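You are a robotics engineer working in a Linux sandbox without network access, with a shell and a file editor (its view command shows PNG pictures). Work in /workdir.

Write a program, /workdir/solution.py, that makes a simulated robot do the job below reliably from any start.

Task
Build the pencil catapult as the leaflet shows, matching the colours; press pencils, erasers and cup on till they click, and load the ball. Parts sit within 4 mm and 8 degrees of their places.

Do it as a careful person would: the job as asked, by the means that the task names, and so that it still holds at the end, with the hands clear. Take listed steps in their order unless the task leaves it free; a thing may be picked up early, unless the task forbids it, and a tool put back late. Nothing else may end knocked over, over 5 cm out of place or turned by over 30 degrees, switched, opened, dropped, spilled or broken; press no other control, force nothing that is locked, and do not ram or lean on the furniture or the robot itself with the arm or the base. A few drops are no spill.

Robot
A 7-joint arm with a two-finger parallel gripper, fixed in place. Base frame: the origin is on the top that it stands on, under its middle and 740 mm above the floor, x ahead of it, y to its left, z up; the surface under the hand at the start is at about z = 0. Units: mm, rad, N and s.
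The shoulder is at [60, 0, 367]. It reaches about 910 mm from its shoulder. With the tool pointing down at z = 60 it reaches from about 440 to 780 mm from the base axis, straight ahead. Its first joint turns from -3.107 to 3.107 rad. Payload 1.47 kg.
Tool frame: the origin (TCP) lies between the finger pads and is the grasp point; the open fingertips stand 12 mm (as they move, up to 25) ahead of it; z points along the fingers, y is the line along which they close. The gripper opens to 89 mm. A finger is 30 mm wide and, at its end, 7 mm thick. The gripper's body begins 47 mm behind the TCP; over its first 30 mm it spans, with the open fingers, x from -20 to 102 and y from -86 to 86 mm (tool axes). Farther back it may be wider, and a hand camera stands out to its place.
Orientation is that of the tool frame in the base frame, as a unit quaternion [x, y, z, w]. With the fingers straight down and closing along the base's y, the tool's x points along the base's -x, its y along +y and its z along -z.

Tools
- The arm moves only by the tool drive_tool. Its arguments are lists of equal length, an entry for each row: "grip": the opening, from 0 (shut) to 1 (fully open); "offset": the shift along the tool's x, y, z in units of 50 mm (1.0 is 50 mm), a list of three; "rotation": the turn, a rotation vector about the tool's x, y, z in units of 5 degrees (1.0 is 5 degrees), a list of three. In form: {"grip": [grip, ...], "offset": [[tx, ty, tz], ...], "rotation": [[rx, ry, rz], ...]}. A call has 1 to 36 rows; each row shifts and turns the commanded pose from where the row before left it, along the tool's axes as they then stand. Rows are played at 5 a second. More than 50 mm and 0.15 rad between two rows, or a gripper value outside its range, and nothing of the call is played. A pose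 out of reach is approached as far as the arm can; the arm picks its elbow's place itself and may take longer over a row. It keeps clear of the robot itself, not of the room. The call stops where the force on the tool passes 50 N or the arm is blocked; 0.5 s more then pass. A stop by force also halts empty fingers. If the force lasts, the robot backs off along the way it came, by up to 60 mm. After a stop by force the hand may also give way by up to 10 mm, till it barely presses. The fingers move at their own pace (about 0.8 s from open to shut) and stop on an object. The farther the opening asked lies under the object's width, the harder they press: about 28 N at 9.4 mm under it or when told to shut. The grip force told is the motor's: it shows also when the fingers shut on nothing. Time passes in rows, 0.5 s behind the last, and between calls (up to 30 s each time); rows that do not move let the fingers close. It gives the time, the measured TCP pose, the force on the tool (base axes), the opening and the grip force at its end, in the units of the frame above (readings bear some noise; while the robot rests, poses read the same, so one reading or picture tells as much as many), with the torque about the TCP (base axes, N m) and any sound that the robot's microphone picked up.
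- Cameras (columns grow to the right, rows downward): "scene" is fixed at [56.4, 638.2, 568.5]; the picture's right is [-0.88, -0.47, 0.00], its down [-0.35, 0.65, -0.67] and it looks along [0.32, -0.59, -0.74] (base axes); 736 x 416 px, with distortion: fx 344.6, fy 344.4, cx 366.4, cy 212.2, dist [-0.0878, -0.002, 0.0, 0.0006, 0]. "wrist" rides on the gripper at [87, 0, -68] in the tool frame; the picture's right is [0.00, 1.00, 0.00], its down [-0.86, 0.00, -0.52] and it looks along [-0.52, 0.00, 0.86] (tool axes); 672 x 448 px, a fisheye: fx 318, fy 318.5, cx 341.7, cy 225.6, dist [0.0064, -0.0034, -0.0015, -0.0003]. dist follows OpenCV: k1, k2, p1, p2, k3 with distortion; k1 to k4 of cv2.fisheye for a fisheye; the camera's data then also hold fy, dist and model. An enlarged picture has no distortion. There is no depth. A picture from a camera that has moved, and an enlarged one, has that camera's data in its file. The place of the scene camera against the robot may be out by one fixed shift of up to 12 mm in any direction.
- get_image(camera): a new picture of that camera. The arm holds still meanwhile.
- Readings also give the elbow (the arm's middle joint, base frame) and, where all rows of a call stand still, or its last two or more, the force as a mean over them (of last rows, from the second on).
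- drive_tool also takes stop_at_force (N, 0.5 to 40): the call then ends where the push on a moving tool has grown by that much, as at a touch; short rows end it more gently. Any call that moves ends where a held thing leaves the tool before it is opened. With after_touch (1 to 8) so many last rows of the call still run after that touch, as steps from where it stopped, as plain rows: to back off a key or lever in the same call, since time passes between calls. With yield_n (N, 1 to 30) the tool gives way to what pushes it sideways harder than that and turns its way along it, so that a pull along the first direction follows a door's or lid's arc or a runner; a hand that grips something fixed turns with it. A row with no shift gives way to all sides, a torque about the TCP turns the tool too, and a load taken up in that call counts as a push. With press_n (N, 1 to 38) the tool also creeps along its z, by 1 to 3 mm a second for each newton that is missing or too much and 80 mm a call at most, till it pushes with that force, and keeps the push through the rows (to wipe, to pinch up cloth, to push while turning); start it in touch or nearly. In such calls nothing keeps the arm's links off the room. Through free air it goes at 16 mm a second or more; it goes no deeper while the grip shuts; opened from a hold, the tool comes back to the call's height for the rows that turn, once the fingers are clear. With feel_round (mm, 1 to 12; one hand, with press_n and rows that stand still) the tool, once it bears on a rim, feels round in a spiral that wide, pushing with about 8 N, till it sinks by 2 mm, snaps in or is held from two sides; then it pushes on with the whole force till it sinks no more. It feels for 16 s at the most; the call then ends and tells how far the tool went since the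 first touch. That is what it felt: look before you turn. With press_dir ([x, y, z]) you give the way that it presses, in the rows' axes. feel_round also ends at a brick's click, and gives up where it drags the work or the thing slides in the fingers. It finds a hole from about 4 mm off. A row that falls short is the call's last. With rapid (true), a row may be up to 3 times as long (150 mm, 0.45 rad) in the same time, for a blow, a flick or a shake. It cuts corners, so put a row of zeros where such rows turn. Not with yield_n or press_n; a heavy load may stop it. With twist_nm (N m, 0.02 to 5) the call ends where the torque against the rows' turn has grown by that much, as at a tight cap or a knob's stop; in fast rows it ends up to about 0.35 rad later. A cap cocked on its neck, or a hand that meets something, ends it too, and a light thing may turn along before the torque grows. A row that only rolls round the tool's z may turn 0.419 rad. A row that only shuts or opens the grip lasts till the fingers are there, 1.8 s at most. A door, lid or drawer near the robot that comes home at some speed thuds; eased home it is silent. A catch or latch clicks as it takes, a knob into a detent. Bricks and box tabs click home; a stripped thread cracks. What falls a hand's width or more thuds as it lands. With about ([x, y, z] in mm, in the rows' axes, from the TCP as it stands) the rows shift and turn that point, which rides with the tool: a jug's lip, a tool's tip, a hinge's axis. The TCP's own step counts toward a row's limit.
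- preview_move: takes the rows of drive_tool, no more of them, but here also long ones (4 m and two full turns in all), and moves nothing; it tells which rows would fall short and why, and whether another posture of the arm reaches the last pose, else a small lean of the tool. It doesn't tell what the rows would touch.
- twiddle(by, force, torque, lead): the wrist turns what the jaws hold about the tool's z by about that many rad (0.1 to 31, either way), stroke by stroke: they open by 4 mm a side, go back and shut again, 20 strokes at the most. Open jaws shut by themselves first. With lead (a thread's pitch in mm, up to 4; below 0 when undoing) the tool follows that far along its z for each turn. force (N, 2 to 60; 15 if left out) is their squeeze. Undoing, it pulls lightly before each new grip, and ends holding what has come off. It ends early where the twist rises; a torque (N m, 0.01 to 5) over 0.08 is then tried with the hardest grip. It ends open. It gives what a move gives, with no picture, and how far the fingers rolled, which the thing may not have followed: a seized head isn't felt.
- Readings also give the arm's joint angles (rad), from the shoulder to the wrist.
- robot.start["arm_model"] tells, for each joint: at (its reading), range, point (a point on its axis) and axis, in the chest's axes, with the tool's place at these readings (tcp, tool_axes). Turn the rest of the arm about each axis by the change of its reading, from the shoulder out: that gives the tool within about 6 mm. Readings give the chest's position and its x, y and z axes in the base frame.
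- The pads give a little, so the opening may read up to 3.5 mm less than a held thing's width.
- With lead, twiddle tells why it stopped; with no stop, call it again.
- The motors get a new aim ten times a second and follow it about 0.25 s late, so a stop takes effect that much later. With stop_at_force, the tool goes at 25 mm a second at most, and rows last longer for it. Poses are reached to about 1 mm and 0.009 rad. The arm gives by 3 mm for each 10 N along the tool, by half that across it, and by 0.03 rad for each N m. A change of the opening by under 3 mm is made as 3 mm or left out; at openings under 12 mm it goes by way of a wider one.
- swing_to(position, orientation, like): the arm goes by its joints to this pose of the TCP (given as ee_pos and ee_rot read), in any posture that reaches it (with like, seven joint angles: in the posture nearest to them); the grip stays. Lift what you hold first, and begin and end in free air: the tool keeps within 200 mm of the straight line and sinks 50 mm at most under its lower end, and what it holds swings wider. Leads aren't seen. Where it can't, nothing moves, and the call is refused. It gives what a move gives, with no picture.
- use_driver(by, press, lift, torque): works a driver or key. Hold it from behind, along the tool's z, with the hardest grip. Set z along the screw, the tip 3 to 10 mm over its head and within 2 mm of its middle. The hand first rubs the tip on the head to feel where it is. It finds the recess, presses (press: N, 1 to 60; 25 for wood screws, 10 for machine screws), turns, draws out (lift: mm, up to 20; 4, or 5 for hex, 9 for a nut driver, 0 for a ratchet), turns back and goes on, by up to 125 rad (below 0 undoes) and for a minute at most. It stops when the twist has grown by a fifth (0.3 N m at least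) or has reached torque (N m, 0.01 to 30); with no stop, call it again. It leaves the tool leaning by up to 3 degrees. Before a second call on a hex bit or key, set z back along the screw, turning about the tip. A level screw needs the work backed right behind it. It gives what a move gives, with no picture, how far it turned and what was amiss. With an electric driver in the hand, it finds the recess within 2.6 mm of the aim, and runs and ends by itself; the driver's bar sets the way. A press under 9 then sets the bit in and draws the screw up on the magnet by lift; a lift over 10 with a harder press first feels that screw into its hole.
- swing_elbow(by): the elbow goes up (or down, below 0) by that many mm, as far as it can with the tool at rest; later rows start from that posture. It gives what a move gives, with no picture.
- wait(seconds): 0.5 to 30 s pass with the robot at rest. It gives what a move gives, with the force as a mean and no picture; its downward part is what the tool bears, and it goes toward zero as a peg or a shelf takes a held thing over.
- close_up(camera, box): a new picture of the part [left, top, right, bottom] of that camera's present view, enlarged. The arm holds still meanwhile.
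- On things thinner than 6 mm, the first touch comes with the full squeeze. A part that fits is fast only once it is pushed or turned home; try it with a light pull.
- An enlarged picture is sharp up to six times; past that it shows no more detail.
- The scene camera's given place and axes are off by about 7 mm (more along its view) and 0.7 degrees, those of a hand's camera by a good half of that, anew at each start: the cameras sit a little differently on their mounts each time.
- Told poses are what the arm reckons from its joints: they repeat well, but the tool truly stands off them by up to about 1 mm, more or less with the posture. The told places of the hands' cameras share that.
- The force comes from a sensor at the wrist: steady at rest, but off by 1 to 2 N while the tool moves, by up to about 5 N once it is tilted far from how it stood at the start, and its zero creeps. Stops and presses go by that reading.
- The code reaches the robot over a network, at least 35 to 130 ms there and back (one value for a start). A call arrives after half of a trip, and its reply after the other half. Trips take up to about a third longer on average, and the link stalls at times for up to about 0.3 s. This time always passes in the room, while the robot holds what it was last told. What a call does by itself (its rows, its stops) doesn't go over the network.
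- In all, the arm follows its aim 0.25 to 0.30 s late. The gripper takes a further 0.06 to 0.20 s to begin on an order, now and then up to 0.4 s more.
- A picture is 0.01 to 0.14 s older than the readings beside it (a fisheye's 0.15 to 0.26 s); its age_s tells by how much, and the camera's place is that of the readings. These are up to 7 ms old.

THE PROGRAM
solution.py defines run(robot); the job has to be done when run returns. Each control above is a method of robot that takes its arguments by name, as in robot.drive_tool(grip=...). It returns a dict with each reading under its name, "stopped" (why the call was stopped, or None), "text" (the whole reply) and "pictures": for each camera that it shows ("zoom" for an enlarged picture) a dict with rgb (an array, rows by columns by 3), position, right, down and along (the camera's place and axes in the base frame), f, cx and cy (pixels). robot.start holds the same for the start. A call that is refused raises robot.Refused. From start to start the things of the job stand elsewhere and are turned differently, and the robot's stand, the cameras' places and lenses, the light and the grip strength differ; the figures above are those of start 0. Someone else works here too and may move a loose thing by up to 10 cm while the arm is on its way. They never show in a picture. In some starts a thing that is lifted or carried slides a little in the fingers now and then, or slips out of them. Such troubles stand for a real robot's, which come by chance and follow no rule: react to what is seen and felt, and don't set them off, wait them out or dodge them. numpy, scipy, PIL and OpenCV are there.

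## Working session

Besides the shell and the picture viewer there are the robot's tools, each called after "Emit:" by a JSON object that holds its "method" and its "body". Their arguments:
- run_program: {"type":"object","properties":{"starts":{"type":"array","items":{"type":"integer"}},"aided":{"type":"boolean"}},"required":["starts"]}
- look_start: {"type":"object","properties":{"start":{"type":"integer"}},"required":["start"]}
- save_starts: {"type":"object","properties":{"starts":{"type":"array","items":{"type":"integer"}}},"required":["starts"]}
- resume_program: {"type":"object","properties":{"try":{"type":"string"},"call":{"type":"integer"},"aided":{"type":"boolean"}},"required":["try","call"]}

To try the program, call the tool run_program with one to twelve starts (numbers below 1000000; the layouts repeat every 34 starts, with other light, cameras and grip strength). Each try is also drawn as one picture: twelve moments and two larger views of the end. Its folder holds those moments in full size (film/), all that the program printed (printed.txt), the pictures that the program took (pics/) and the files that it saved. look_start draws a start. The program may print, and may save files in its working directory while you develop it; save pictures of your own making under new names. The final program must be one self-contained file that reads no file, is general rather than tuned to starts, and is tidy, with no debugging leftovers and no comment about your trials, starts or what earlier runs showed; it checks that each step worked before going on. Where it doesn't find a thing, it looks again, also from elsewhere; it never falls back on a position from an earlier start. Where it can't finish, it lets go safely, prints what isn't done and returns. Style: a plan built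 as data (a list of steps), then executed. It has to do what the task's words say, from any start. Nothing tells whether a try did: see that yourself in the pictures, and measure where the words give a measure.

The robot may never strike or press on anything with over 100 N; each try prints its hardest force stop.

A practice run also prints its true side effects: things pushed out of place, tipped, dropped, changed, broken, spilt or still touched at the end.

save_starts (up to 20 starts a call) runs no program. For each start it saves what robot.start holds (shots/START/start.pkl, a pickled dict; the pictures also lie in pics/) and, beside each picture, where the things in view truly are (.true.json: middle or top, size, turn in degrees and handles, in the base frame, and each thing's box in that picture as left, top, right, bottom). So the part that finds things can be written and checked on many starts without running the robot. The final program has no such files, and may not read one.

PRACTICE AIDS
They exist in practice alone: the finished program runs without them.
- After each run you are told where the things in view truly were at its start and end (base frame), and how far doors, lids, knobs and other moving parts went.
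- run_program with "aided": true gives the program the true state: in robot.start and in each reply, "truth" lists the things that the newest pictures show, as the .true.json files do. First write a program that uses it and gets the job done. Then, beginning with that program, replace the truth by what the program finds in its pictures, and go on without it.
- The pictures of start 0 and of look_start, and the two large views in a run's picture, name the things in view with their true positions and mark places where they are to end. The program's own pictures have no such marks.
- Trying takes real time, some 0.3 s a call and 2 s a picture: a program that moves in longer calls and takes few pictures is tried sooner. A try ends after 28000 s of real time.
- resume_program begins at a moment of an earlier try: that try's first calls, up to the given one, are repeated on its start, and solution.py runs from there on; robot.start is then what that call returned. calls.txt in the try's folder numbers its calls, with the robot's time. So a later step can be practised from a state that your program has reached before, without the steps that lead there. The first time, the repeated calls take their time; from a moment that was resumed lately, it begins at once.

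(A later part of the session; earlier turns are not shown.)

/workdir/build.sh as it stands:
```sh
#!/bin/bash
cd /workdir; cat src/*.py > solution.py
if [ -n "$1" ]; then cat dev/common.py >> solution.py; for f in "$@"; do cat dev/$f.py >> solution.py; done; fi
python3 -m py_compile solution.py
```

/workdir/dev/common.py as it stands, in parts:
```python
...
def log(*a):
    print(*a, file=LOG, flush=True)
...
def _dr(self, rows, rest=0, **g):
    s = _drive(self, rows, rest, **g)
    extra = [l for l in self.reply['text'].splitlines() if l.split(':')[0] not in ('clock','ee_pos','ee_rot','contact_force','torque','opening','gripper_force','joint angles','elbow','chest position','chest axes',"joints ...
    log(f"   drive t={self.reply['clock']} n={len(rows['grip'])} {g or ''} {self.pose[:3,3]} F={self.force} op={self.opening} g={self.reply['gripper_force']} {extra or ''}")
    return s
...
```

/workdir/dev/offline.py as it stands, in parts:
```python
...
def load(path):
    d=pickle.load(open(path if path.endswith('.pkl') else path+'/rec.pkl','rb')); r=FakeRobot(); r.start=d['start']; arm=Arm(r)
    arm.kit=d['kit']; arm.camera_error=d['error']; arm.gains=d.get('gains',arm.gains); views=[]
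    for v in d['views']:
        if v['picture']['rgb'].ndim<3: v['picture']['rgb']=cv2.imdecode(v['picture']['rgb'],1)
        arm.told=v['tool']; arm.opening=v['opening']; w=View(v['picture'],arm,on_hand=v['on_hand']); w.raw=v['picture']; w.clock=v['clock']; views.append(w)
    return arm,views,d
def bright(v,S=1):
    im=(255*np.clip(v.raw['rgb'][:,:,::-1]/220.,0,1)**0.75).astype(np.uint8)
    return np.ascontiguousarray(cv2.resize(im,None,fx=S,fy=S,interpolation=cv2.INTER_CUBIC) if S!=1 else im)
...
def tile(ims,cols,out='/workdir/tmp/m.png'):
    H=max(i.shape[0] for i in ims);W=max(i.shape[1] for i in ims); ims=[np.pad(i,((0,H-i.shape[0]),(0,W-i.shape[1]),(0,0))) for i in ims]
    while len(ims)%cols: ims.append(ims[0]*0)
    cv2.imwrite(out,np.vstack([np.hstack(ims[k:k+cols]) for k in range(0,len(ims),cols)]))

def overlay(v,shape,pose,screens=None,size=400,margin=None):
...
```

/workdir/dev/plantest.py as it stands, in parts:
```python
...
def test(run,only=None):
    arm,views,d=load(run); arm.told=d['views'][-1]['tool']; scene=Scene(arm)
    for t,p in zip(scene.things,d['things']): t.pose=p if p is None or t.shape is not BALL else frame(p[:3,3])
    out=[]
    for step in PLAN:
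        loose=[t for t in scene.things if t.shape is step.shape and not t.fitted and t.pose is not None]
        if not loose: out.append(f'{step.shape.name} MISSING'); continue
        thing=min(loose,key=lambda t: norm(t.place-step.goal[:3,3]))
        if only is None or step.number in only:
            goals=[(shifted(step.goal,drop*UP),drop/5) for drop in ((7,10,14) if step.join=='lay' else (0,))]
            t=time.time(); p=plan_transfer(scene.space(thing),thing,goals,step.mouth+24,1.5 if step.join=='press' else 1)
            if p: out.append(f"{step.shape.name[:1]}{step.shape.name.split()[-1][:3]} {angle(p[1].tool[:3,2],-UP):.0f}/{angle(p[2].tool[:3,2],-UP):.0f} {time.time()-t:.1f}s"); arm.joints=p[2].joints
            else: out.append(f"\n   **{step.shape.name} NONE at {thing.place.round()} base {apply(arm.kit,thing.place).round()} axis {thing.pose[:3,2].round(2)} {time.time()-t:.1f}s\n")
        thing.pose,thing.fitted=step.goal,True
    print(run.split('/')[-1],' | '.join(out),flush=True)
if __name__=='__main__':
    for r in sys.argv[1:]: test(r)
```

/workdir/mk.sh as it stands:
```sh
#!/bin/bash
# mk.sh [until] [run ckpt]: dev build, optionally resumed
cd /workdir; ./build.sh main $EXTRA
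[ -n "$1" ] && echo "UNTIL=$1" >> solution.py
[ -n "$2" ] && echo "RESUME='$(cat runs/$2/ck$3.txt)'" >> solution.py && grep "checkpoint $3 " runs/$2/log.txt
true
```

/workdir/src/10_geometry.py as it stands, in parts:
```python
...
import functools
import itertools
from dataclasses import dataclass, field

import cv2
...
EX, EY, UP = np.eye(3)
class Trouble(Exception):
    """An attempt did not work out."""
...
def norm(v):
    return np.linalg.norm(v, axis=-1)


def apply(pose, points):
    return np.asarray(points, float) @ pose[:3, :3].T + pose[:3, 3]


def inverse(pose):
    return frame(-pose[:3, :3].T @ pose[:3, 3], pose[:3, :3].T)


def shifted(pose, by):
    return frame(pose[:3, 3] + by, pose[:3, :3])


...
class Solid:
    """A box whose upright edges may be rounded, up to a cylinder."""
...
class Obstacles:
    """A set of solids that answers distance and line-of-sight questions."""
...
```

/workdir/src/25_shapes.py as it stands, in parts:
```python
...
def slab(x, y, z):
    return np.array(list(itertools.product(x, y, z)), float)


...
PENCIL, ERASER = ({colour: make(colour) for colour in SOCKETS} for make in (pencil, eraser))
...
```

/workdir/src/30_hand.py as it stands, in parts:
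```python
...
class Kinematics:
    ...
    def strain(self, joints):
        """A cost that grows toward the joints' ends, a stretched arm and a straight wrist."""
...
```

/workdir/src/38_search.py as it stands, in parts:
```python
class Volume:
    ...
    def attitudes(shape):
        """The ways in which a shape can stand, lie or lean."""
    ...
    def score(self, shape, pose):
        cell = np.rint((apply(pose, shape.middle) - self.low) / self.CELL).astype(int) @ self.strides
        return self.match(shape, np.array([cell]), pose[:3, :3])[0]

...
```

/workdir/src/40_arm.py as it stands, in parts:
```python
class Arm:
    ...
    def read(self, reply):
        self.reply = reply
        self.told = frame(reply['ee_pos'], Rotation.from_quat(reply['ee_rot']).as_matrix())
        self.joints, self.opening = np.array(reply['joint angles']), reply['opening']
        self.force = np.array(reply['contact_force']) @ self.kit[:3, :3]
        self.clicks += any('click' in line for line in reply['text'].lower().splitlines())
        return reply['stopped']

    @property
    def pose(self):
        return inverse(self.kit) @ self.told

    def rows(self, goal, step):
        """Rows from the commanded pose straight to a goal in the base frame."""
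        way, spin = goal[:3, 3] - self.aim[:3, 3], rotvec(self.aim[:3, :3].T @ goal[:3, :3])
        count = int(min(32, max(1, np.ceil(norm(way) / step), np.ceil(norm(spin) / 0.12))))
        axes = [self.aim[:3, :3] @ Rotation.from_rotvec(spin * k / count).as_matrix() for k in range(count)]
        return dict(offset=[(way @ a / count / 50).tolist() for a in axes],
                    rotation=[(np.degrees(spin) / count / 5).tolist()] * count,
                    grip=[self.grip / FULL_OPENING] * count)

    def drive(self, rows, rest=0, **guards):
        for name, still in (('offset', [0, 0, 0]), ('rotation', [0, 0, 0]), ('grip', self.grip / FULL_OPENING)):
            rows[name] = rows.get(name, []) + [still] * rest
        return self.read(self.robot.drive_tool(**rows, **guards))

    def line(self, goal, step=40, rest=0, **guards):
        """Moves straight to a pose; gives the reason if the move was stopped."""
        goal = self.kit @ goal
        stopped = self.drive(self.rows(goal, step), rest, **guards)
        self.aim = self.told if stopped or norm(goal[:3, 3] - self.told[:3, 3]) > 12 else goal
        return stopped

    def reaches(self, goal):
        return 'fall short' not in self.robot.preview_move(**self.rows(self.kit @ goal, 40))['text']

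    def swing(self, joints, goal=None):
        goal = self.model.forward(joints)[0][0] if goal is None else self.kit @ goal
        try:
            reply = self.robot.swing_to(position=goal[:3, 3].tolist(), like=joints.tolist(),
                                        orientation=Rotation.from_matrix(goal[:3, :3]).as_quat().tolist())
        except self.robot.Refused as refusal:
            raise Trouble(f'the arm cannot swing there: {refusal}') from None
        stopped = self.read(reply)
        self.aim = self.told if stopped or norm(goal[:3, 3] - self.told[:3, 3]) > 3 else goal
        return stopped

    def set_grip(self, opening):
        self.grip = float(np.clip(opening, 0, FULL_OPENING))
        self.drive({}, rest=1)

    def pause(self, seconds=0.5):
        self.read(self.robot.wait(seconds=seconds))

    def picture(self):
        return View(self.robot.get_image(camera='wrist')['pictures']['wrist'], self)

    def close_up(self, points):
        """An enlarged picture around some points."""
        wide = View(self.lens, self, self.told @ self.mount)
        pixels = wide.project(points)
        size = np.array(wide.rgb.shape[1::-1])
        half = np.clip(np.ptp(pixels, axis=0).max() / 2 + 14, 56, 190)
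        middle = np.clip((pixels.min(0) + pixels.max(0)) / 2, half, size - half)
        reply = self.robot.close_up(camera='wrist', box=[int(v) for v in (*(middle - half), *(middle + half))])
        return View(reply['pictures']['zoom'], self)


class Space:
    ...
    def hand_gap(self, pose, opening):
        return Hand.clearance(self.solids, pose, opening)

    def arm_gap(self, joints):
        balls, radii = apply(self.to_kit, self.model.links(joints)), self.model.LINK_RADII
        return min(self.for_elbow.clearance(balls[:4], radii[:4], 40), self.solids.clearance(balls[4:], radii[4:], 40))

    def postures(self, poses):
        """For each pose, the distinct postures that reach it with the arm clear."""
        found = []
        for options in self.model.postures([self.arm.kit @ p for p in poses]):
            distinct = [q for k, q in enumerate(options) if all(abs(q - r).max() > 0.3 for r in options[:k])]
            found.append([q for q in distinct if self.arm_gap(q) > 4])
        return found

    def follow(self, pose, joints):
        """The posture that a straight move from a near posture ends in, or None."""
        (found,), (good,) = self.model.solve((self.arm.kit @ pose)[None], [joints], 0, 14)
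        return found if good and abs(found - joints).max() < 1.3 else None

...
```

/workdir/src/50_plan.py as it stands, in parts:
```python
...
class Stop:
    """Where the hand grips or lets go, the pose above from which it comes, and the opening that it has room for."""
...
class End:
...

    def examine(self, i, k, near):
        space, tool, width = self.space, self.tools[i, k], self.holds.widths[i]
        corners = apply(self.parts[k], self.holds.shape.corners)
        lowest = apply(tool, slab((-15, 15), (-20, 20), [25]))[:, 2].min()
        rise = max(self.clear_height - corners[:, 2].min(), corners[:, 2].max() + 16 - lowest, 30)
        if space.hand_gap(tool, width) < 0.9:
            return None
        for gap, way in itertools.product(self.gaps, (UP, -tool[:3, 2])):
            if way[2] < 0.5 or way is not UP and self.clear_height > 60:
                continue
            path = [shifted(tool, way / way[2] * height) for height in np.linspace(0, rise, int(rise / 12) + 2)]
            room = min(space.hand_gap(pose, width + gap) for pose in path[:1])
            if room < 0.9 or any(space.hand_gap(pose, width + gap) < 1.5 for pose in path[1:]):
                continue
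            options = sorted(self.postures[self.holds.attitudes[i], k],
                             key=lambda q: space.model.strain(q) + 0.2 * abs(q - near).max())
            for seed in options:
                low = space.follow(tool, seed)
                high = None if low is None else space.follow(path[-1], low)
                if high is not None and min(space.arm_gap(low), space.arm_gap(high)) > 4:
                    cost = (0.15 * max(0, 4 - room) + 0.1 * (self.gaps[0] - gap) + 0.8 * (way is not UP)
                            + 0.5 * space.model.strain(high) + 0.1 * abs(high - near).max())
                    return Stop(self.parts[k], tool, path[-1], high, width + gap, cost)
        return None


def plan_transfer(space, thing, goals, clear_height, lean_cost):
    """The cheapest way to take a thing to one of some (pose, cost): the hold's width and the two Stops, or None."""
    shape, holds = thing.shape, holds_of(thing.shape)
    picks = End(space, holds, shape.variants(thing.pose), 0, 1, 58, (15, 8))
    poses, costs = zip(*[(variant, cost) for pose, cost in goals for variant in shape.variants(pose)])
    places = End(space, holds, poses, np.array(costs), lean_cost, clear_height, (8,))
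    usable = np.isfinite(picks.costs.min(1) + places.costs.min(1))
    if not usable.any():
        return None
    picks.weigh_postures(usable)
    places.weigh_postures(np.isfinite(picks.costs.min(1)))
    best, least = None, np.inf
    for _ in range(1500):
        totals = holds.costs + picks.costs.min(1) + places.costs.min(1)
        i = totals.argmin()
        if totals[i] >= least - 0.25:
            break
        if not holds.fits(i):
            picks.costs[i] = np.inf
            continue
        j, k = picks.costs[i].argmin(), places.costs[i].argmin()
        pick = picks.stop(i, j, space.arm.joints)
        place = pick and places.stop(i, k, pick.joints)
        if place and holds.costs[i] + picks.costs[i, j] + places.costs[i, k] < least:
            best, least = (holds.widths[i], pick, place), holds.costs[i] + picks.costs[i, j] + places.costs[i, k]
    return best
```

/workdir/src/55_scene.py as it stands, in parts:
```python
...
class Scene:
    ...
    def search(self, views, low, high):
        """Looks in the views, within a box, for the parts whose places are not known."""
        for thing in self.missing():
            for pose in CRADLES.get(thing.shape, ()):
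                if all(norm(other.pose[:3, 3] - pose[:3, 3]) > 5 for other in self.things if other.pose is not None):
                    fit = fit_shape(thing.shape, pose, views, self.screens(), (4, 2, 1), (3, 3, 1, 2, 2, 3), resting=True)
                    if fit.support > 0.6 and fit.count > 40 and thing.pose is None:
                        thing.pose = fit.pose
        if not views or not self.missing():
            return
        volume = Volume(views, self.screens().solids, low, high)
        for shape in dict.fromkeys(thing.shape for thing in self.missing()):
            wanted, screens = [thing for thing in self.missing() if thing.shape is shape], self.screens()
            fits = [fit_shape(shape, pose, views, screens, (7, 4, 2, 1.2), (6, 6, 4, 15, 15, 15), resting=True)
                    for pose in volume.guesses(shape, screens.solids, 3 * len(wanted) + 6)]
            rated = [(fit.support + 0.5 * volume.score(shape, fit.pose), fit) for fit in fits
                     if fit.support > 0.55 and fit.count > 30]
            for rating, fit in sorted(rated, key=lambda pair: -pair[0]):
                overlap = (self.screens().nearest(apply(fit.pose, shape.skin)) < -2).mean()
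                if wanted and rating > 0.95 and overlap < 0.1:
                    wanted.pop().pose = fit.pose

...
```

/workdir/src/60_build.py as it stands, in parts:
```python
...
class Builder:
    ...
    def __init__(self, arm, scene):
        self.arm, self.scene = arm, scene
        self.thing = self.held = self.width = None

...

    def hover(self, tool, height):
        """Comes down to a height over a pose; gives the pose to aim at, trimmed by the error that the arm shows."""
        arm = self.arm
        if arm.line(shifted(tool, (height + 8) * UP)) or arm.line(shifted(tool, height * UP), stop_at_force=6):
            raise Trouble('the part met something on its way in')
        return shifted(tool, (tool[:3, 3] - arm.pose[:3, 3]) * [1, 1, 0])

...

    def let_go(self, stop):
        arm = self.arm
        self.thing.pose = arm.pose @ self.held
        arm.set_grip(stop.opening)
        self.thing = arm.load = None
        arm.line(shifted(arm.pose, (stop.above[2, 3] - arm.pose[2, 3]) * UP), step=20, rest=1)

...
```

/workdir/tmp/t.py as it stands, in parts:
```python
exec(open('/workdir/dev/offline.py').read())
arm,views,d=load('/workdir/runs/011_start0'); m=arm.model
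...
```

View /workdir/runs/012_start1/film.png

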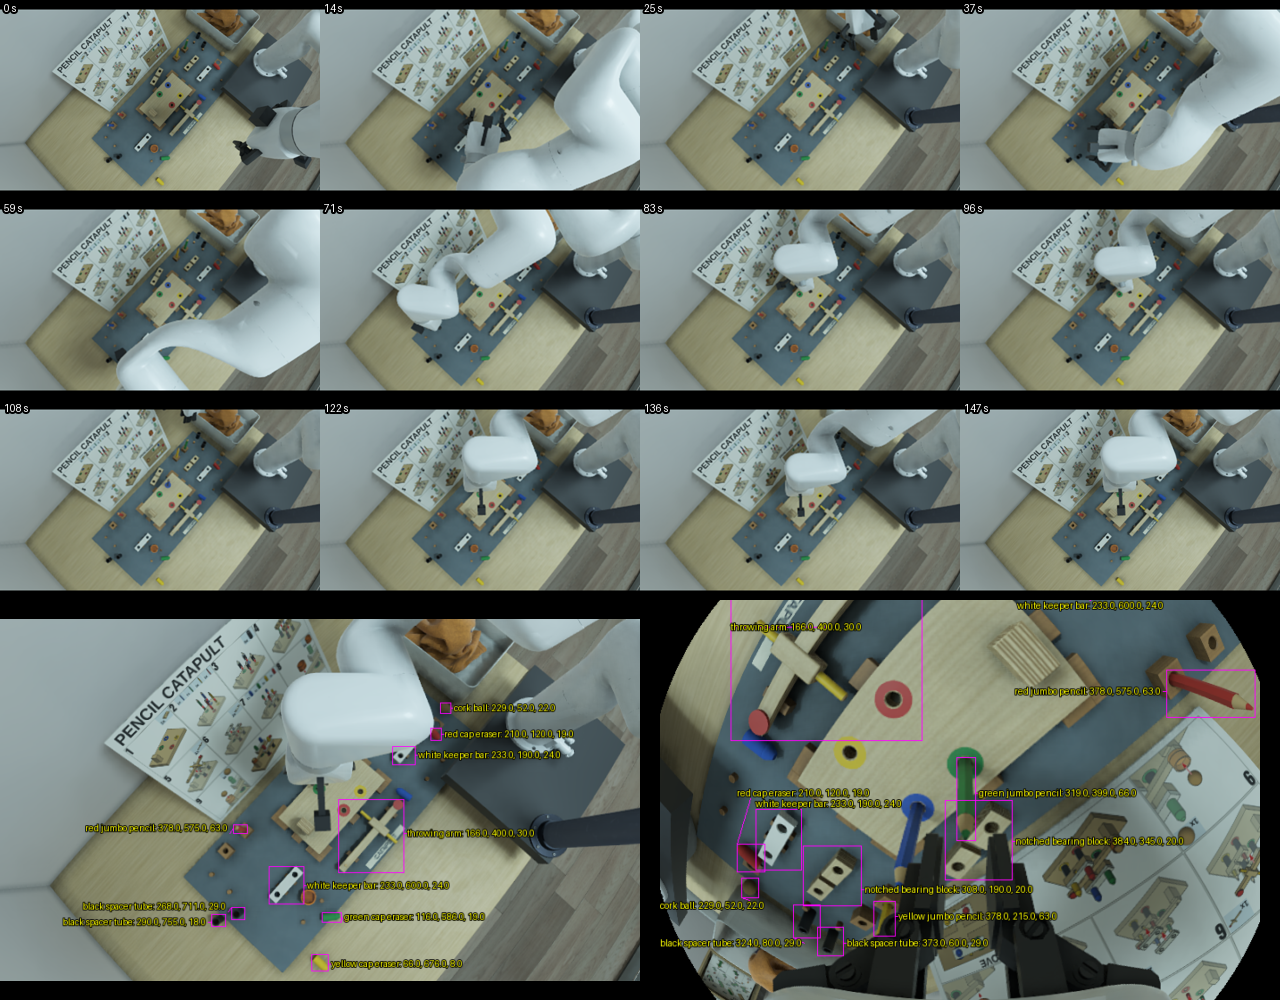

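```bash
cd /workdir
python3 - <<'E'
import re
p='/workdir/src/50_plan.py'; s=open(p).read()
old=s[s.index("    def examine(self, i, k, near):"):s.index("def plan_transfer")]
new='''    def rule_out(self, i, k, within):
        """Drops the holds that put the tool in the same attitude and within a distance of this one."""
        near = norm(self.tools[:, k, :3, 3] - self.tools[i, k, :3, 3]) < within
        self.costs[near & (self.holds.attitudes == self.holds.attitudes[i]), k] = np.inf

    def way_in(self, i, k):
        """The start of a free, straight way to a hold, the opening that has room on it, and their cost; or None."""
        space, tool, width = self.space, self.tools[i, k], self.holds.widths[i]
        corners = apply(self.parts[k], self.holds.shape.corners)
        lowest = apply(tool, slab((-15, 15), (-20, 20), [25]))[:, 2].min()
        rise = max(self.clear_height - corners[:, 2].min(), corners[:, 2].max() + 16 - lowest, 30)
        for gap in self.gaps:
            room = space.hand_gap(tool, width + gap)
            for way in (UP, -tool[:3, 2])[:2 if self.clear_height < 60 else 1]:
                if room >= 0.9 and way[2] > 0.5:
                    path = [shifted(tool, way / way[2] * height) for height in np.linspace(8, rise, int(rise / 12) + 1)]
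                    if all(space.hand_gap(pose, width + gap) > 0.9 for pose in path):
                        cost = 0.15 * max(0, 4 - room) + 0.1 * (self.gaps[0] - gap) + 0.8 * (way is not UP)
                        return path[-1], width + gap, cost
        self.rule_out(i, k, 0.9 - room)
        return None

    def examine(self, i, k, near):
        space, tool, way = self.space, self.tools[i, k], self.way_in(i, k)
        if way is None:
            return None
        above, opening, cost = way
        for seed in sorted(self.postures[self.holds.attitudes[i], k],
                           key=lambda q: space.model.strain(q) + 0.2 * abs(q - near).max()):
            low = space.follow(tool, seed)
            high = None if low is None else space.follow(above, low)
            if high is not None and min(space.arm_gap(low), space.arm_gap(high)) > 4:
                cost += 0.5 * space.model.strain(high) + 0.1 * abs(high - near).max() + abs(high - low).max() ** 2
                return Stop(self.parts[k], tool, above, high, opening, cost)
        self.rule_out(i, k, 15)
        return None


'''
s=s.replace(old,new).replace("for _ in range(1500):","for _ in range(4000):")
s=s.replace("if totals[i] >= least - 0.25:","if totals[i] >= least - 0.5:")
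open(p,'w').write(s)

p='/workdir/src/40_arm.py'; s=open(p).read()
s=s.replace("""self.clicks += any('click' in line for line in reply['text'].lower().splitlines())""","""self.clicks += bool(re.search('heard:.*(snap|click)', reply['text']))""")
open(p,'w').write(s)
p='/workdir/src/10_geometry.py'; s=open(p).read()
s=s.replace("import itertools\n","import itertools\nimport re\n")
open(p,'w').write(s)
p='/workdir/src/55_scene.py'; s=open(p).read()
s=s.replace("rated = [(fit.support + 0.5 * volume.score(shape, fit.pose), fit) for fit in fits\n                     if","rated = [(fit.support + 0.5 * volume.score(shape, fit.pose) - 0.1 * (fit.pose[2, 2] < -0.9), fit)\n                     for fit in fits if")
open(p,'w').write(s)
E
sed -i 's/t.pose=p if p is None or t.shape is not BALL else frame(p\[:3,3\])/t.pose=p if p is None else frame(p[:3,3]) if t.shape is BALL else p@t.shape.about_middle(turn(EX,180)) if p[2,2]<-0.9 else p/' dev/plantest.py
python3 dev/plantest.py runs/011_start0 runs/011_start1
```

```text
011_start0 bpen 15/15 0.4s | gpen 1/0 0.5s | ypen 0/0 0.5s | rpen 1/0 0.5s | ttub 15/15 2.3s | ttub 31/30 0.7s | ttub 26/30 1.8s | ttub 28/30 0.9s | bblo 1/0 0.1s | bblo 0/0 0.1s | tarm 15/15 0.1s | kkee 0/0 0.3s | kkee 2/0 0.2s | bera 60/30 0.6s | 
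   **green eraser NONE at [-128.  157.   19.] base [204. 551.  19.] axis [ 0.96 -0.26 -0.  ] 0.6s
 | yera 60/30 0.5s | 
   **red eraser NONE at [-137. -213.   19.] base [197. 181.  19.] axis [-0.87  0.49 -0.  ] 0.4s
 | ccup 30/30 0.3s | bbal 15/15 0.9s
011_start1 bpen 15/15 0.4s | gpen 0/0 0.6s | ypen 0/0 0.4s | rpen 0/0 0.4s | ttub 15/15 1.4s | ttub 30/30 1.4s | ttub 15/15 1.4s | ttub 30/30 2.2s | bblo 15/15 0.1s | bblo 15/15 0.1s | tarm 15/15 0.1s | kkee 15/15 0.2s | kkee 0/0 0.1s | bera 30/60 0.4s | gera 63/30 0.4s | yera 15/75 0.4s | rera 15/75 0.4s | ccup 0/0 0.3s | bbal 30/30 1.1s
```

```bash
cd /workdir && python3 - <<'E'
p='/workdir/src/60_build.py'; s=open(p).read()
old=s[s.index("    def hover(self, tool, height):"):s.index("    def let_go(self, stop):")]
new='''    @property
    def push(self):
        """The force of the work on the hand."""
        return self.arm.force - self.free_force

    def hover(self, tool, height):
        """Comes down to a height over a pose; gives the pose to aim at, trimmed by the error that the arm shows."""
        arm = self.arm
        if arm.line(shifted(tool, (height + 8) * UP)) or arm.line(shifted(tool, height * UP), rest=2, stop_at_force=6):
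            raise Trouble('the hand met something on its way in')
        self.free_force = arm.force
        return shifted(tool, (tool[:3, 3] - arm.pose[:3, 3]) * [1, 1, 0])

    def bear_down(self, limit, floor, done):
        """Pushes down in short steps, giving way sideways, till done(), a force, or the tool's lowest height."""
        arm = self.arm
        for _ in range(16):
            sideways = np.clip(0.2 * self.push, -1.5, 1.5) * [1, 1, 0]
            arm.line(shifted(arm.commanded, sideways - 2.2 * UP), rest=2)
            if done():
                return True
            if self.push[2] > limit or arm.pose[2, 3] < floor:
                break
        return False

    def ease_off(self):
        self.arm.line(self.arm.pose)

    def slide(self, step, tool, height):
        """Lowers the held part to its seat, and works it free where it catches."""
        arm = self.arm
        aim = self.hover(tool, height)
        for _ in range(5):
            arm.line(shifted(aim, -1.5 * UP), stop_at_force=4)
            caught = arm.pose[2, 3]
            if caught < tool[2, 3] + 2:
                return
            if not self.bear_down(9, tool[2, 3] + 2, lambda: arm.pose[2, 3] < caught - 2 and self.push[2] < 3):
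                if arm.pose[2, 3] < tool[2, 3] + 2:
                    return
                self.ease_off()
                arm.feel_round(4, 9)
            aim = shifted(aim, (arm.commanded[:3, 3] - aim[:3, 3]) * [1, 1, 0])
        raise Trouble(f'the {step.shape.name} jammed')

    def press(self, step, tool, height):
        arm, clicks = self.arm, self.arm.clicks
        self.slide(step, tool, height)
        if arm.clicks == clicks:
            self.bear_down(32, tool[2, 3] - 6, lambda: arm.clicks > clicks)
        self.ease_off()

    def lay(self, step, tool, height):
        self.hover(tool, 0)

'''
s=s.replace(old,new)
s=s.replace("self.thing = self.held = self.width = None","self.thing = self.held = self.width = self.free_force = None")
open(p,'w').write(s)
p='/workdir/src/40_arm.py'; s=open(p).read()
s=s.replace('''    def rows(self, goal, step):''','''    @property
    def commanded(self):
        return inverse(self.kit) @ self.aim

    def rows(self, goal, step):''')
s=s.replace('''    def reaches(self, goal):
        return 'fall short' not in self.robot.preview_move(**self.rows(self.kit @ goal, 40))['text']
''','''    def feel_round(self, radius, force):
        self.drive({}, rest=3, press_n=force, feel_round=radius, press_dir=(-self.told[2, :3]).tolist())
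        self.aim = self.told
''')
open(p,'w').write(s)
E
sed -i "s/F={self.force} op=/e={self.aim[:3,3]-self.told[:3,3]} F={self.force} op=/; s/'joint angles','elbow'/'mean force','joint angles','elbow'/" dev/common.py
python3 - <<'E'
p='/workdir/dev/common.py'; s=open(p).read()
s=s.replace("e={self.aim[:3,3]-self.told[:3,3]} ","").replace("{self.pose[:3,3]} F=","{self.pose[:3,3].round(1)} F=").replace("F={self.force}","F={self.force.round(1)}")
open(p,'w').write(s)
E
./mk.sh 8 012_start1 2; tail -5 runs/012_start1/calls.txt
```

```text
== checkpoint 2 call 111 t=146.9
107 142.9 s drive_tool
108 143.9 s drive_tool
109 145.7 s drive_tool
110 145.8 s close_up
111 146.9 s wait
```

Emit:
{"method": "resume_program", "body": {"try": "012_start1", "call": 111}}

```text
start 1: the program ran to its end; ended at 287 s after 108 calls; force stops 0; side effects: none; picture: runs/013_start1/film.png
truly, at the start (base frame, mm): black spacer tube middle [268.0, 711.0, 29.0], turned -116.0 degrees; black spacer tube middle [324.0, 80.0, 29.0], turned 150.0 degrees; black spacer tube middle [373.0, 60.0, 29.0], turned -113.0 degrees; black spacer tube middle [290.0, 755.0, 18.0], turned -36.0 degrees; notched bearing block middle [384.0, 345.0, 20.0], turned 103.0 degrees; white keeper bar middle [233.0, 600.0, 24.0], turned -90.0 degrees; notched bearing block middle [308.0, 190.0, 20.0], turned -90.0 degrees; white keeper bar middle [233.0, 190.0, 24.0], turned -90.0 degrees; throwing arm middle [166.0, 400.0, 30.0], turned -90.0 degrees; cork ball middle [229.0, 52.0, 22.0], turned -170.0 degrees; red jumbo pencil middle [378.0, 575.0, 63.0], turned -90.0 degrees; red cap eraser middle [210.0, 120.0, 19.0], turned 172.0 degrees; yellow jumbo pencil middle [378.0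, 215.0, 63.0], turned -90.0 degrees; yellow cap eraser middle [66.0, 676.0, 8.0], turned 179.0 degrees; green jumbo pencil middle [378.0, 155.0, 63.0], turned -90.0 degrees; green cap eraser middle [116.0, 586.0, 19.0], turned 168.0 degrees
truly, at the end (base frame, mm): black spacer tube middle [319.0, 398.0, 47.0], turned 97.0 degrees; black spacer tube middle [319.0, 342.0, 47.0], turned 143.0 degrees; black spacer tube middle [373.0, 60.0, 29.0], turned -113.0 degrees; black spacer tube middle [290.0, 755.0, 18.0], turned -36.0 degrees; notched bearing block middle [384.0, 345.0, 20.0], turned 103.0 degrees; white keeper bar middle [233.0, 600.0, 24.0], turned -90.0 degrees; notched bearing block middle [308.0, 190.0, 20.0], turned -90.0 degrees; white keeper bar middle [233.0, 190.0, 24.0], turned -90.0 degrees; throwing arm middle [166.0, 400.0, 30.0], turned -90.0 degrees; cork ball middle [229.0, 52.0, 22.0], turned -170.0 degrees; red jumbo pencil middle [246.0, 398.0, 66.0], turned -120.0 degrees; red cap eraser middle [210.0, 120.0, 19.0], turned 172.0 degrees; yellow jumbo pencil middle [246.0, 342.0, 66.0], turned -165.0 degrees; yellow cap eraser middle [66.0, 676.0, 8.0], turned 179.0 degrees; green jumbo pencil middle [318.0, 398.0, 66.0], turned -14.0 degrees; green cap eraser middle [116.0, 586.0, 19.0], turned 168.0 degrees
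lution.py", line 1496, in pick_up
    scene.measure(thing, self.look_down_at(thing, pick))
    ~~~~~~~~~~~~~^^^^^^^^^^^^^^^^^^^^^^^^^^^^^^^^^^^^^^^
  File "solution.py", line 1408, in measure
    raise Trouble(f'the {shape.name} is not where it was')
<run_path>.Trouble: the tube is not where it was
```

```bash
cd /workdir && cat > dev/lg.sh <<'E'
#!/bin/bash
# lg.sh run [from-pattern] : compact log
sed -e 's/q=\[[^]]*\] //; s/   drive t=/ d /; s/   swing t=/ s /; s/{.stop_at_force.: \([0-9]*\)}/S\1/; s/  */ /g; s/\[ /[/g; s/ \]/]/g; s/ g=[0-9.]*//' runs/$1/log.txt | awk -v p="$2" 'f||p==""||$0~p{f=1;print}' | cut -c1-${W:-230}
E
chmod +x dev/lg.sh; dev/lg.sh 013_start1 | head -130
```

```text
== checkpoint 2 call 112 t=148.0
## step 2: yellow pencil in its socket
 plan yellow pencil at [94.74 -180.61 62.62] axis [-0. 0. 1.] w=10.4 op=25.4 pick z[0. -0. -1.] x[-0.97 0.25 -0.] place z[0. 0. -1.] x[0. 1. 0.] held [0. -0. 66.75] 0.5s
 s 150.2 [110.21 -123.17 189.98] dq=0.01 err=0.8 op=18.5 
 d 151.4 n=1 [110.1 -123.1 190.4] F=[-0.7 -0.1 0.] op=25.2 
 d 154.1 n=4 [94.7 -180.9 155.4] F=[-0.4 0.2 -0.2] op=25.2 
 fit#0 measure yellow pencil v[0, 2] sup=0.97/0.97 n=66 d=[0.99 0.9 0.04] [-0.1 -0.51 0.] at [96.29 -179.99 11.05]
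 d 155.2 n=1 [95.6 -179.9 155.3] F=[-0.3 0.2 0.1] op=25.2 
 d 158.9 n=2 S6 [95.8 -179.6 77.4] F=[-0.4 0. -0.1] op=25.2 
 d 160.1 n=1 [95.7 -179.7 77.2] F=[-0.3 -0.1 0.2] op=10.5 
 d 161.6 n=1 S20 [95.3 -179.4 99.8] F=[-0.2 0. -0.4] op=10.5 
 d 162.6 n=2 [95.5 -179.7 155.2] F=[-0.6 -0.4 -0.8] op=10.5 
 s 165.6 [-35.82 -53.14 157.98] dq=0.24 err=0.3 op=10.5 
 fit#1 measure_hold yellow pencil v[3] sup=0.87/0.87 n=39 d=[0.14 -0.42 0.51] [-0.1 -0.93 -0.] at [-35.94 -53.59 91.25]
 fit#2 measure_hold yellow pencil v[3] sup=0.88/0.88 n=39 d=[-0.17 -0.41 0.83] [-0.1 -0.81 0.] at [-35.94 -53.79 90.92]
 d 167.8 n=2 [-35.3 -53.7 105.9] F=[-0.2 0.1 0.2] op=10.5 
 d 169.1 n=3 S6 [-35.2 -53.4 98.] F=[-0.2 0.3 -0.1] op=10.5 
 d 170.8 n=1 S4 [-35.5 -53.3 81.7] F=[-0.4 -0.2 0.9] op=10.5 ["stopped in row 1: the force on the tool changed by as much as was asked; the commanded pose now lies on the row's line, as far along as the tool got"]
 d 172.0 n=3 [-35.4 -53.1 81.6] F=[-0.9 -1.1 5.3] op=10.5 
 d 173.2 n=3 [-35.3 -52.9 81.5] F=[-0.8 -1.6 9.4] op=10.5 
 d 174.4 n=3 [-35.1 -52.4 81.1] F=[-1.6 -1.9 13.7] op=10.5 
 d 175.6 n=3 [-35.5 -52.8 80.4] F=[-3.5 -4.2 19.3] op=10.5 ['heard: snap']
 d 176.4 n=1 [-35.7 -53.1 80.4] F=[-0.3 -0.5 0.8] op=10.5 
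 d 177.8 n=1 [-35.6 -53. 80.4] F=[-0.1 0. -0.2] op=18.1 
 d 179.4 n=5 [-36.4 -53.7 158.7] F=[-0.4 0.1 0.1] op=18.1 
 fit#3 inspect yellow pencil v[4] sup=0.92/0.92 n=33 d=[0.05 0.01 -0.84] [0.01 -0.02 0.] at [-35.93 -52.98 13.16]
== checkpoint 3 call 139 t=180.7
## step 2: red pencil in its socket
 plan red pencil at [94.97 179.88 62.6] axis [-0. 0. 1.] w=10.4 op=25.4 pick z[0. -0. -1.] x[-1. -0.01 -0.] place z[0. 0. -1.] x[-0.87 0.5 0.] held [0. 0. 66.75] 0.5s
 s 184.0 [94.15 239.84 189.68] dq=0.02 err=0.7 op=18.1 
 d 185.0 n=1 [94.7 239.6 190.3] F=[-0.3 -0.1 0.4] op=25.2 
 d 187.6 n=4 [94.5 179.5 155.9] F=[-0.2 -0.1 0.1] op=25.2 
 fit#4 measure red pencil v[5, 7] sup=0.99/0.99 n=67 d=[0.62 0.7 0.04] [0.16 -0.16 0.] at [95.91 180.49 11.03]
 d 188.7 n=1 [95.3 180.4 155.8] F=[-0.1 0.1 0.1] op=25.2 
 d 192.4 n=2 S6 [95.6 180.5 77.5] F=[0. 0.4 0.6] op=25.2 
 d 193.7 n=1 [95.6 180.6 77.7] F=[-0.3 0. 0.6] op=10.5 
 d 195.2 n=1 S20 [95.7 180.9 100.2] F=[-0.7 0.1 -0.2] op=10.5 
 d 196.3 n=2 [95.1 180.8 154.8] F=[-0.2 -0.2 0.1] op=10.5 
 s 198.3 [-36.07 3.16 157.78] dq=0.01 err=0.5 op=10.5 
 fit#5 measure_hold red pencil v[8] sup=0.84/0.84 n=40 d=[0.07 -0.27 0.63] [0.04 -0.9 0.] at [-35.32 2.3 90.91]
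 fit#6 measure_hold red pencil v[8] sup=0.91/0.91 n=40 d=[-2.89 -0.17 2.74] [0.13 1.15 -0.] at [-34.38 1.77 88.81]
 d 200.6 n=2 [-35.8 3.2 106.3] F=[-0.5 -0.3 0.] op=10.5 
 d 202.0 n=3 S6 [-35.9 2.8 98.3] F=[-0.5 0.1 0.5] op=10.5 
 d 203.6 n=1 S4 [-35.5 3.3 81.9] F=[-0.3 -0.6 1.5] op=10.5 ["stopped in row 1: the force on the tool changed by as much as was asked; the commanded pose now lies on the row's line, as far along as the tool got"]
 d 204.8 n=3 [-35.3 3.5 81.8] F=[-0.7 -1.6 5.] op=10.5 
 d 206.1 n=3 [-35.3 3.5 81.7] F=[-0.8 -2.5 8.8] op=10.5 
 d 207.3 n=3 [-35. 3.6 81.6] F=[-2. -2.7 13.] op=10.5 
 d 208.5 n=3 [-35.3 3.6 80.3] F=[-2.5 -3.3 15.1] op=10.5 ['heard: snap']
 d 209.3 n=1 [-35.4 3.5 80.3] F=[-0.2 -0.3 0.5] op=10.5 
 d 210.3 n=1 [-35.4 3.5 80.3] F=[-0.2 -0.4 0.3] op=18.5 
 d 211.9 n=5 [-35.5 3.7 158.5] F=[-0.3 0.1 -0.3] op=18.5 
 fit#7 inspect red pencil v[9] sup=0.90/0.90 n=34 d=[0.52 0.37 -1.41] [0.07 0.09 0.] at [-35.56 3.43 12.59]
== checkpoint 4 call 166 t=213.2
## step 3: tube on the blue pencil
 plan tube at [40.56 -314.49 28.8] axis [-0.01 0. 1.] w=17.4 op=32.4 pick z[-0.25 -0.03 -0.97] x[0.96 0.1 -0.25] place z[-0.26 0. -0.97] x[0.97 0. -0.26] held [-4.37 0. 39.48] 1.7s
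 s 217.4 [61.28 -373.13 190.38] dq=0.05 err=0.7 op=18.5 
 s 218.5 [60.98 -372.83 129.88] dq=0.05 err=0.3 op=18.5 
 d 219.7 n=1 [61.1 -372.8 130.1] F=[-0.5 -0.5 0.1] op=32.3 
 d 222.3 n=4 [54.7 -312.7 94.9] F=[-0.6 -0.3 0.] op=32.3 
 fit#8 measure tube v[10, 12] sup=0.94/0.93 n=78 d=[0.45 -0.74 -0.01] [0.05 0.35 -0.] at [41. -315.24 11.]
 d 223.4 n=1 [55.3 -313.7 95.] F=[-0.5 -0.6 0.1] op=32.3 
 d 225.9 n=2 S6 [55.6 -313.8 47.8] F=[-0.4 -0.3 0.] op=32.3 
 d 227.1 n=1 [55.7 -313.7 48.] F=[-0.4 -0.2 0.] op=17.2 
 d 228.6 n=1 S20 [55.2 -313.8 69.6] F=[-0.3 -0.6 0.2] op=17.2 
 d 229.4 n=1 [55.1 -314. 95.5] F=[-0.6 -0.2 -0.2] op=17.2 
 s 231.6 [51.08 -54.02 179.28] dq=0.02 err=1.2 op=17.2 
 fit#9 measure_hold tube v[13] sup=0.84/0.84 n=34 d=[-0.08 0.13 0.49] [-0.17 0.63 0.05] at [36.46 -54.15 141.77]
 fit#10 measure_hold tube v[13] sup=0.91/0.91 n=34 d=[-1.92 0.15 1.74] [-0.13 2.69 0.03] at [35.22 -54.15 140.66]
 d 234.4 n=1 [51.5 -52. 166.5] F=[-0.5 -0.3 0.1] op=17.2 
 d 235.9 n=3 S6 [51.2 -52.6 158.7] F=[-0.4 -0.7 0.1] op=17.2 
 d 240.3 n=3 S4 [51.4 -52.7 65.6] F=[-0.6 -0.5 2.3] op=17.2 
 d 241.8 n=1 [51.3 -53. 64.3] F=[-0.5 -0.3 0.] op=25.6 
 d 243.8 n=7 [51.6 -53.2 179.4] F=[-0.6 -0.3 -0.1] op=25.6 
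 fit#11 inspect tube v[14] sup=0.33/0.33 n=44 d=[-0.02 0.02 0.32] [0.08 0.03 0.] at [35.97 -52.95 28.32]
== checkpoint 5 call 189 t=245.1
## step 3: tube on the green pencil
 plan tube at [-14.87 315.43 28.81] axis [0. -0.01 1.] w=17.4 op=32.4 pick z[0.44 0.24 -0.87] x[-0.77 -0.4 -0.5] place z[-0.25 -0.43 -0.87] x[0.43 0.75 -0.5] held [13.49 0. 34.36] 1.9s
 s 250.7 [-47.84 366.37 130.08] dq=0.06 err=0.8 op=25.6 
 d 251.7 n=1 [-47.4 365.8 129.8] F=[-0.5 -0.2 0.3] op=32.3 
 d 254.3 n=4 [-20.1 312.2 94.8] F=[-0.6 0. 0.1] op=32.3 
 fit#12 measure tube v[15, 17] sup=0.81/0.77 n=128 d=[-0.21 0.84 -0.] [-0.85 -0.38 0.] at [-15.04 316.18 11.01]
 d 255.4 n=1 [-19.8 313.9 94.8] F=[-0.9 -0.2 0.3] op=32.3 
 d 258.0 n=2 S6 [-19.6 313.3 48.] F=[-0.4 0. 0.4] op=32.3 
 d 259.2 n=1 [-20.1 313.6 47.4] F=[-0.7 0. 0.2] op=17.6 
 d 260.7 n=1 S20 [-19.7 313.7 69.5] F=[-0.6 0. -0.1] op=17.6 
 d 262.2 n=1 [-19.7 313.7 94.] F=[-0.6 0.2 0.1] op=17.6 
 s 265.9 [38.23 7.99 178.58] dq=0.01 err=0.6 op=17.2 
 fit#13 measure_hold tube v[18] sup=0.84/0.84 n=20 d=[-0.37 -0.11 0.25] [0.1 0.04 -0.06] at [35.34 2.93 141.58]
 fit#14 measure_hold tube v[18] sup=0.86/0.86 n=20 d=[-1.77 -0.07 1.79] [0.06 -2.04 -0.03] at [33.94 0.41 140.91]
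 d 267.9 n=1 [39.6 8.1 166.3] F=[-0.1 -0.5 -0.2] op=17.2 
 d 269.3 n=3 S6 [38.5 8.1 158.] F=[-0. -0.2 -0.3] op=17.2 
 d 274.0 n=3 S4 [39.7 8.6 65.7] F=[-0. -0.4 0.4] op=17.2 ["stopped in row 3: the force on the tool changed by as much as was asked; the commanded pose now lies on the row's line, as far along as the tool got"]
 d 275.0 n=1 [39.5 8.4 65.6] F=[0.1 -0.4 0.] op=25.6 
 d 277.1 n=7 [39.6 8.3 178.9] F=[-0.4 -0.4 -0.2] op=25.6 
 fit#15 inspect tube v[19] sup=0.29/0.29 n=47 d=[0.14 -0.15 1.55] [0.14 0.08 0.] at [36.12 2.9 29.55]
== checkpoint 6 call 211 t=278.3
## step 3: tube on the yellow pencil
 plan tube at [40.59 -314.6 28.8] axis [-0. 0. 1.] w=17.4 op=32.4 pick z[-0.24 -0.08 -0.97] x[0.92 0.3 -0.26] place z[-0.26 0. -0.97] x[0.97 0. -0.26] held [-4.37 -0. 39.48] 1.9s
 s 282.2 [72.79 -367.34 189.88] dq=0.06 err=0.6 op=25.6 
 s 283.3 [73.49 -366.44 129.38] dq=0.06 err=0.9 op=25.6 
 d 284.3 n=1 [73.7 -366.3 129.5] F=[-0.5 -0.6 0.3] op=32.3 
 d 286.9 n=4 [53.9 -309.5 95.] F=[-0.3 -0.8 -0.2] op=32.3 
 fit#16 measure tube v[20, 22] sup=0.06/0.03 n=122 d=[-0.34 -2.02 0.37] [2.63 -0.52 0.01] at [40.46 -315.86 11.39]
 TROUBLE the tube is not where it was
Traceback (most recent call last):
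 File "solution.py", line 1718, in run
 arm.pause(); checkpoint(robot,arm,scene,k); log('##',PLAN[k]); b.install(PLAN[k])
 ~~~~~~~~~^^^^^^^^^
 File "solution.py", line 1621, in install
 stop = self.pick_up(thing, goals, step.mouth + 24, 1.5 if step.join == 'press' else 1)
 File "solution.py", line 1496, in pick_up
 scene.measure(thing, self.look_down_at(thing, pick))
 ~~~~~~~~~~~~~^^^^^^^^^^^^^^^^^^^^^^^^^^^^^^^^^^^^^^^
 File "solution.py", line 1408, in measure
 raise Trouble(f'the {shape.name} is not where it was')
<run_path>.Trouble: the tube is not where it was

real 212.07420659065247
```

```bash
cd /workdir && cat > dev/fits.py <<'E'
exec(open('/workdir/dev/offline.py').read())
SH={s.name:s for s in [v for v in list(globals().values()) if isinstance(v,Shape)]+list(PENCIL.values())+list(ERASER.values())+[x for v in list(globals().values()) if isinstance(v,dict) for x in v.values() if isinstance(x,Shape)]}
def screens_of(f): return f['screens'] and Obstacles([Solid(*s) for s in f['screens']])
if __name__=='__main__':
    arm,views,d=load('/workdir/runs/'+sys.argv[1]); ims=[]; size=int(os.environ.get('S',320))
    for k in sys.argv[2].split(','):
        if k[0]=='v': v=views[int(k[1:])]; im=bright(v); ims.append(cv2.resize(im,(size,size*im.shape[0]//im.shape[1]),interpolation=cv2.INTER_AREA)); continue
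        f=d['fits'][int(k)]
        for n in f['views']:
            im=overlay(views[n],SH[f['shape']],f['pose'],screens_of(f),size,10); cv2.putText(im,f"{k} {f['who']} v{n}",(4,14),0,0.45,(255,0,255),1); ims.append(im)
    tile(ims,int(os.environ.get('C',4)))
E
python3 dev/fits.py 013_start1 5,6,7,9,10,11,13,15
```

```text
(no output)
```

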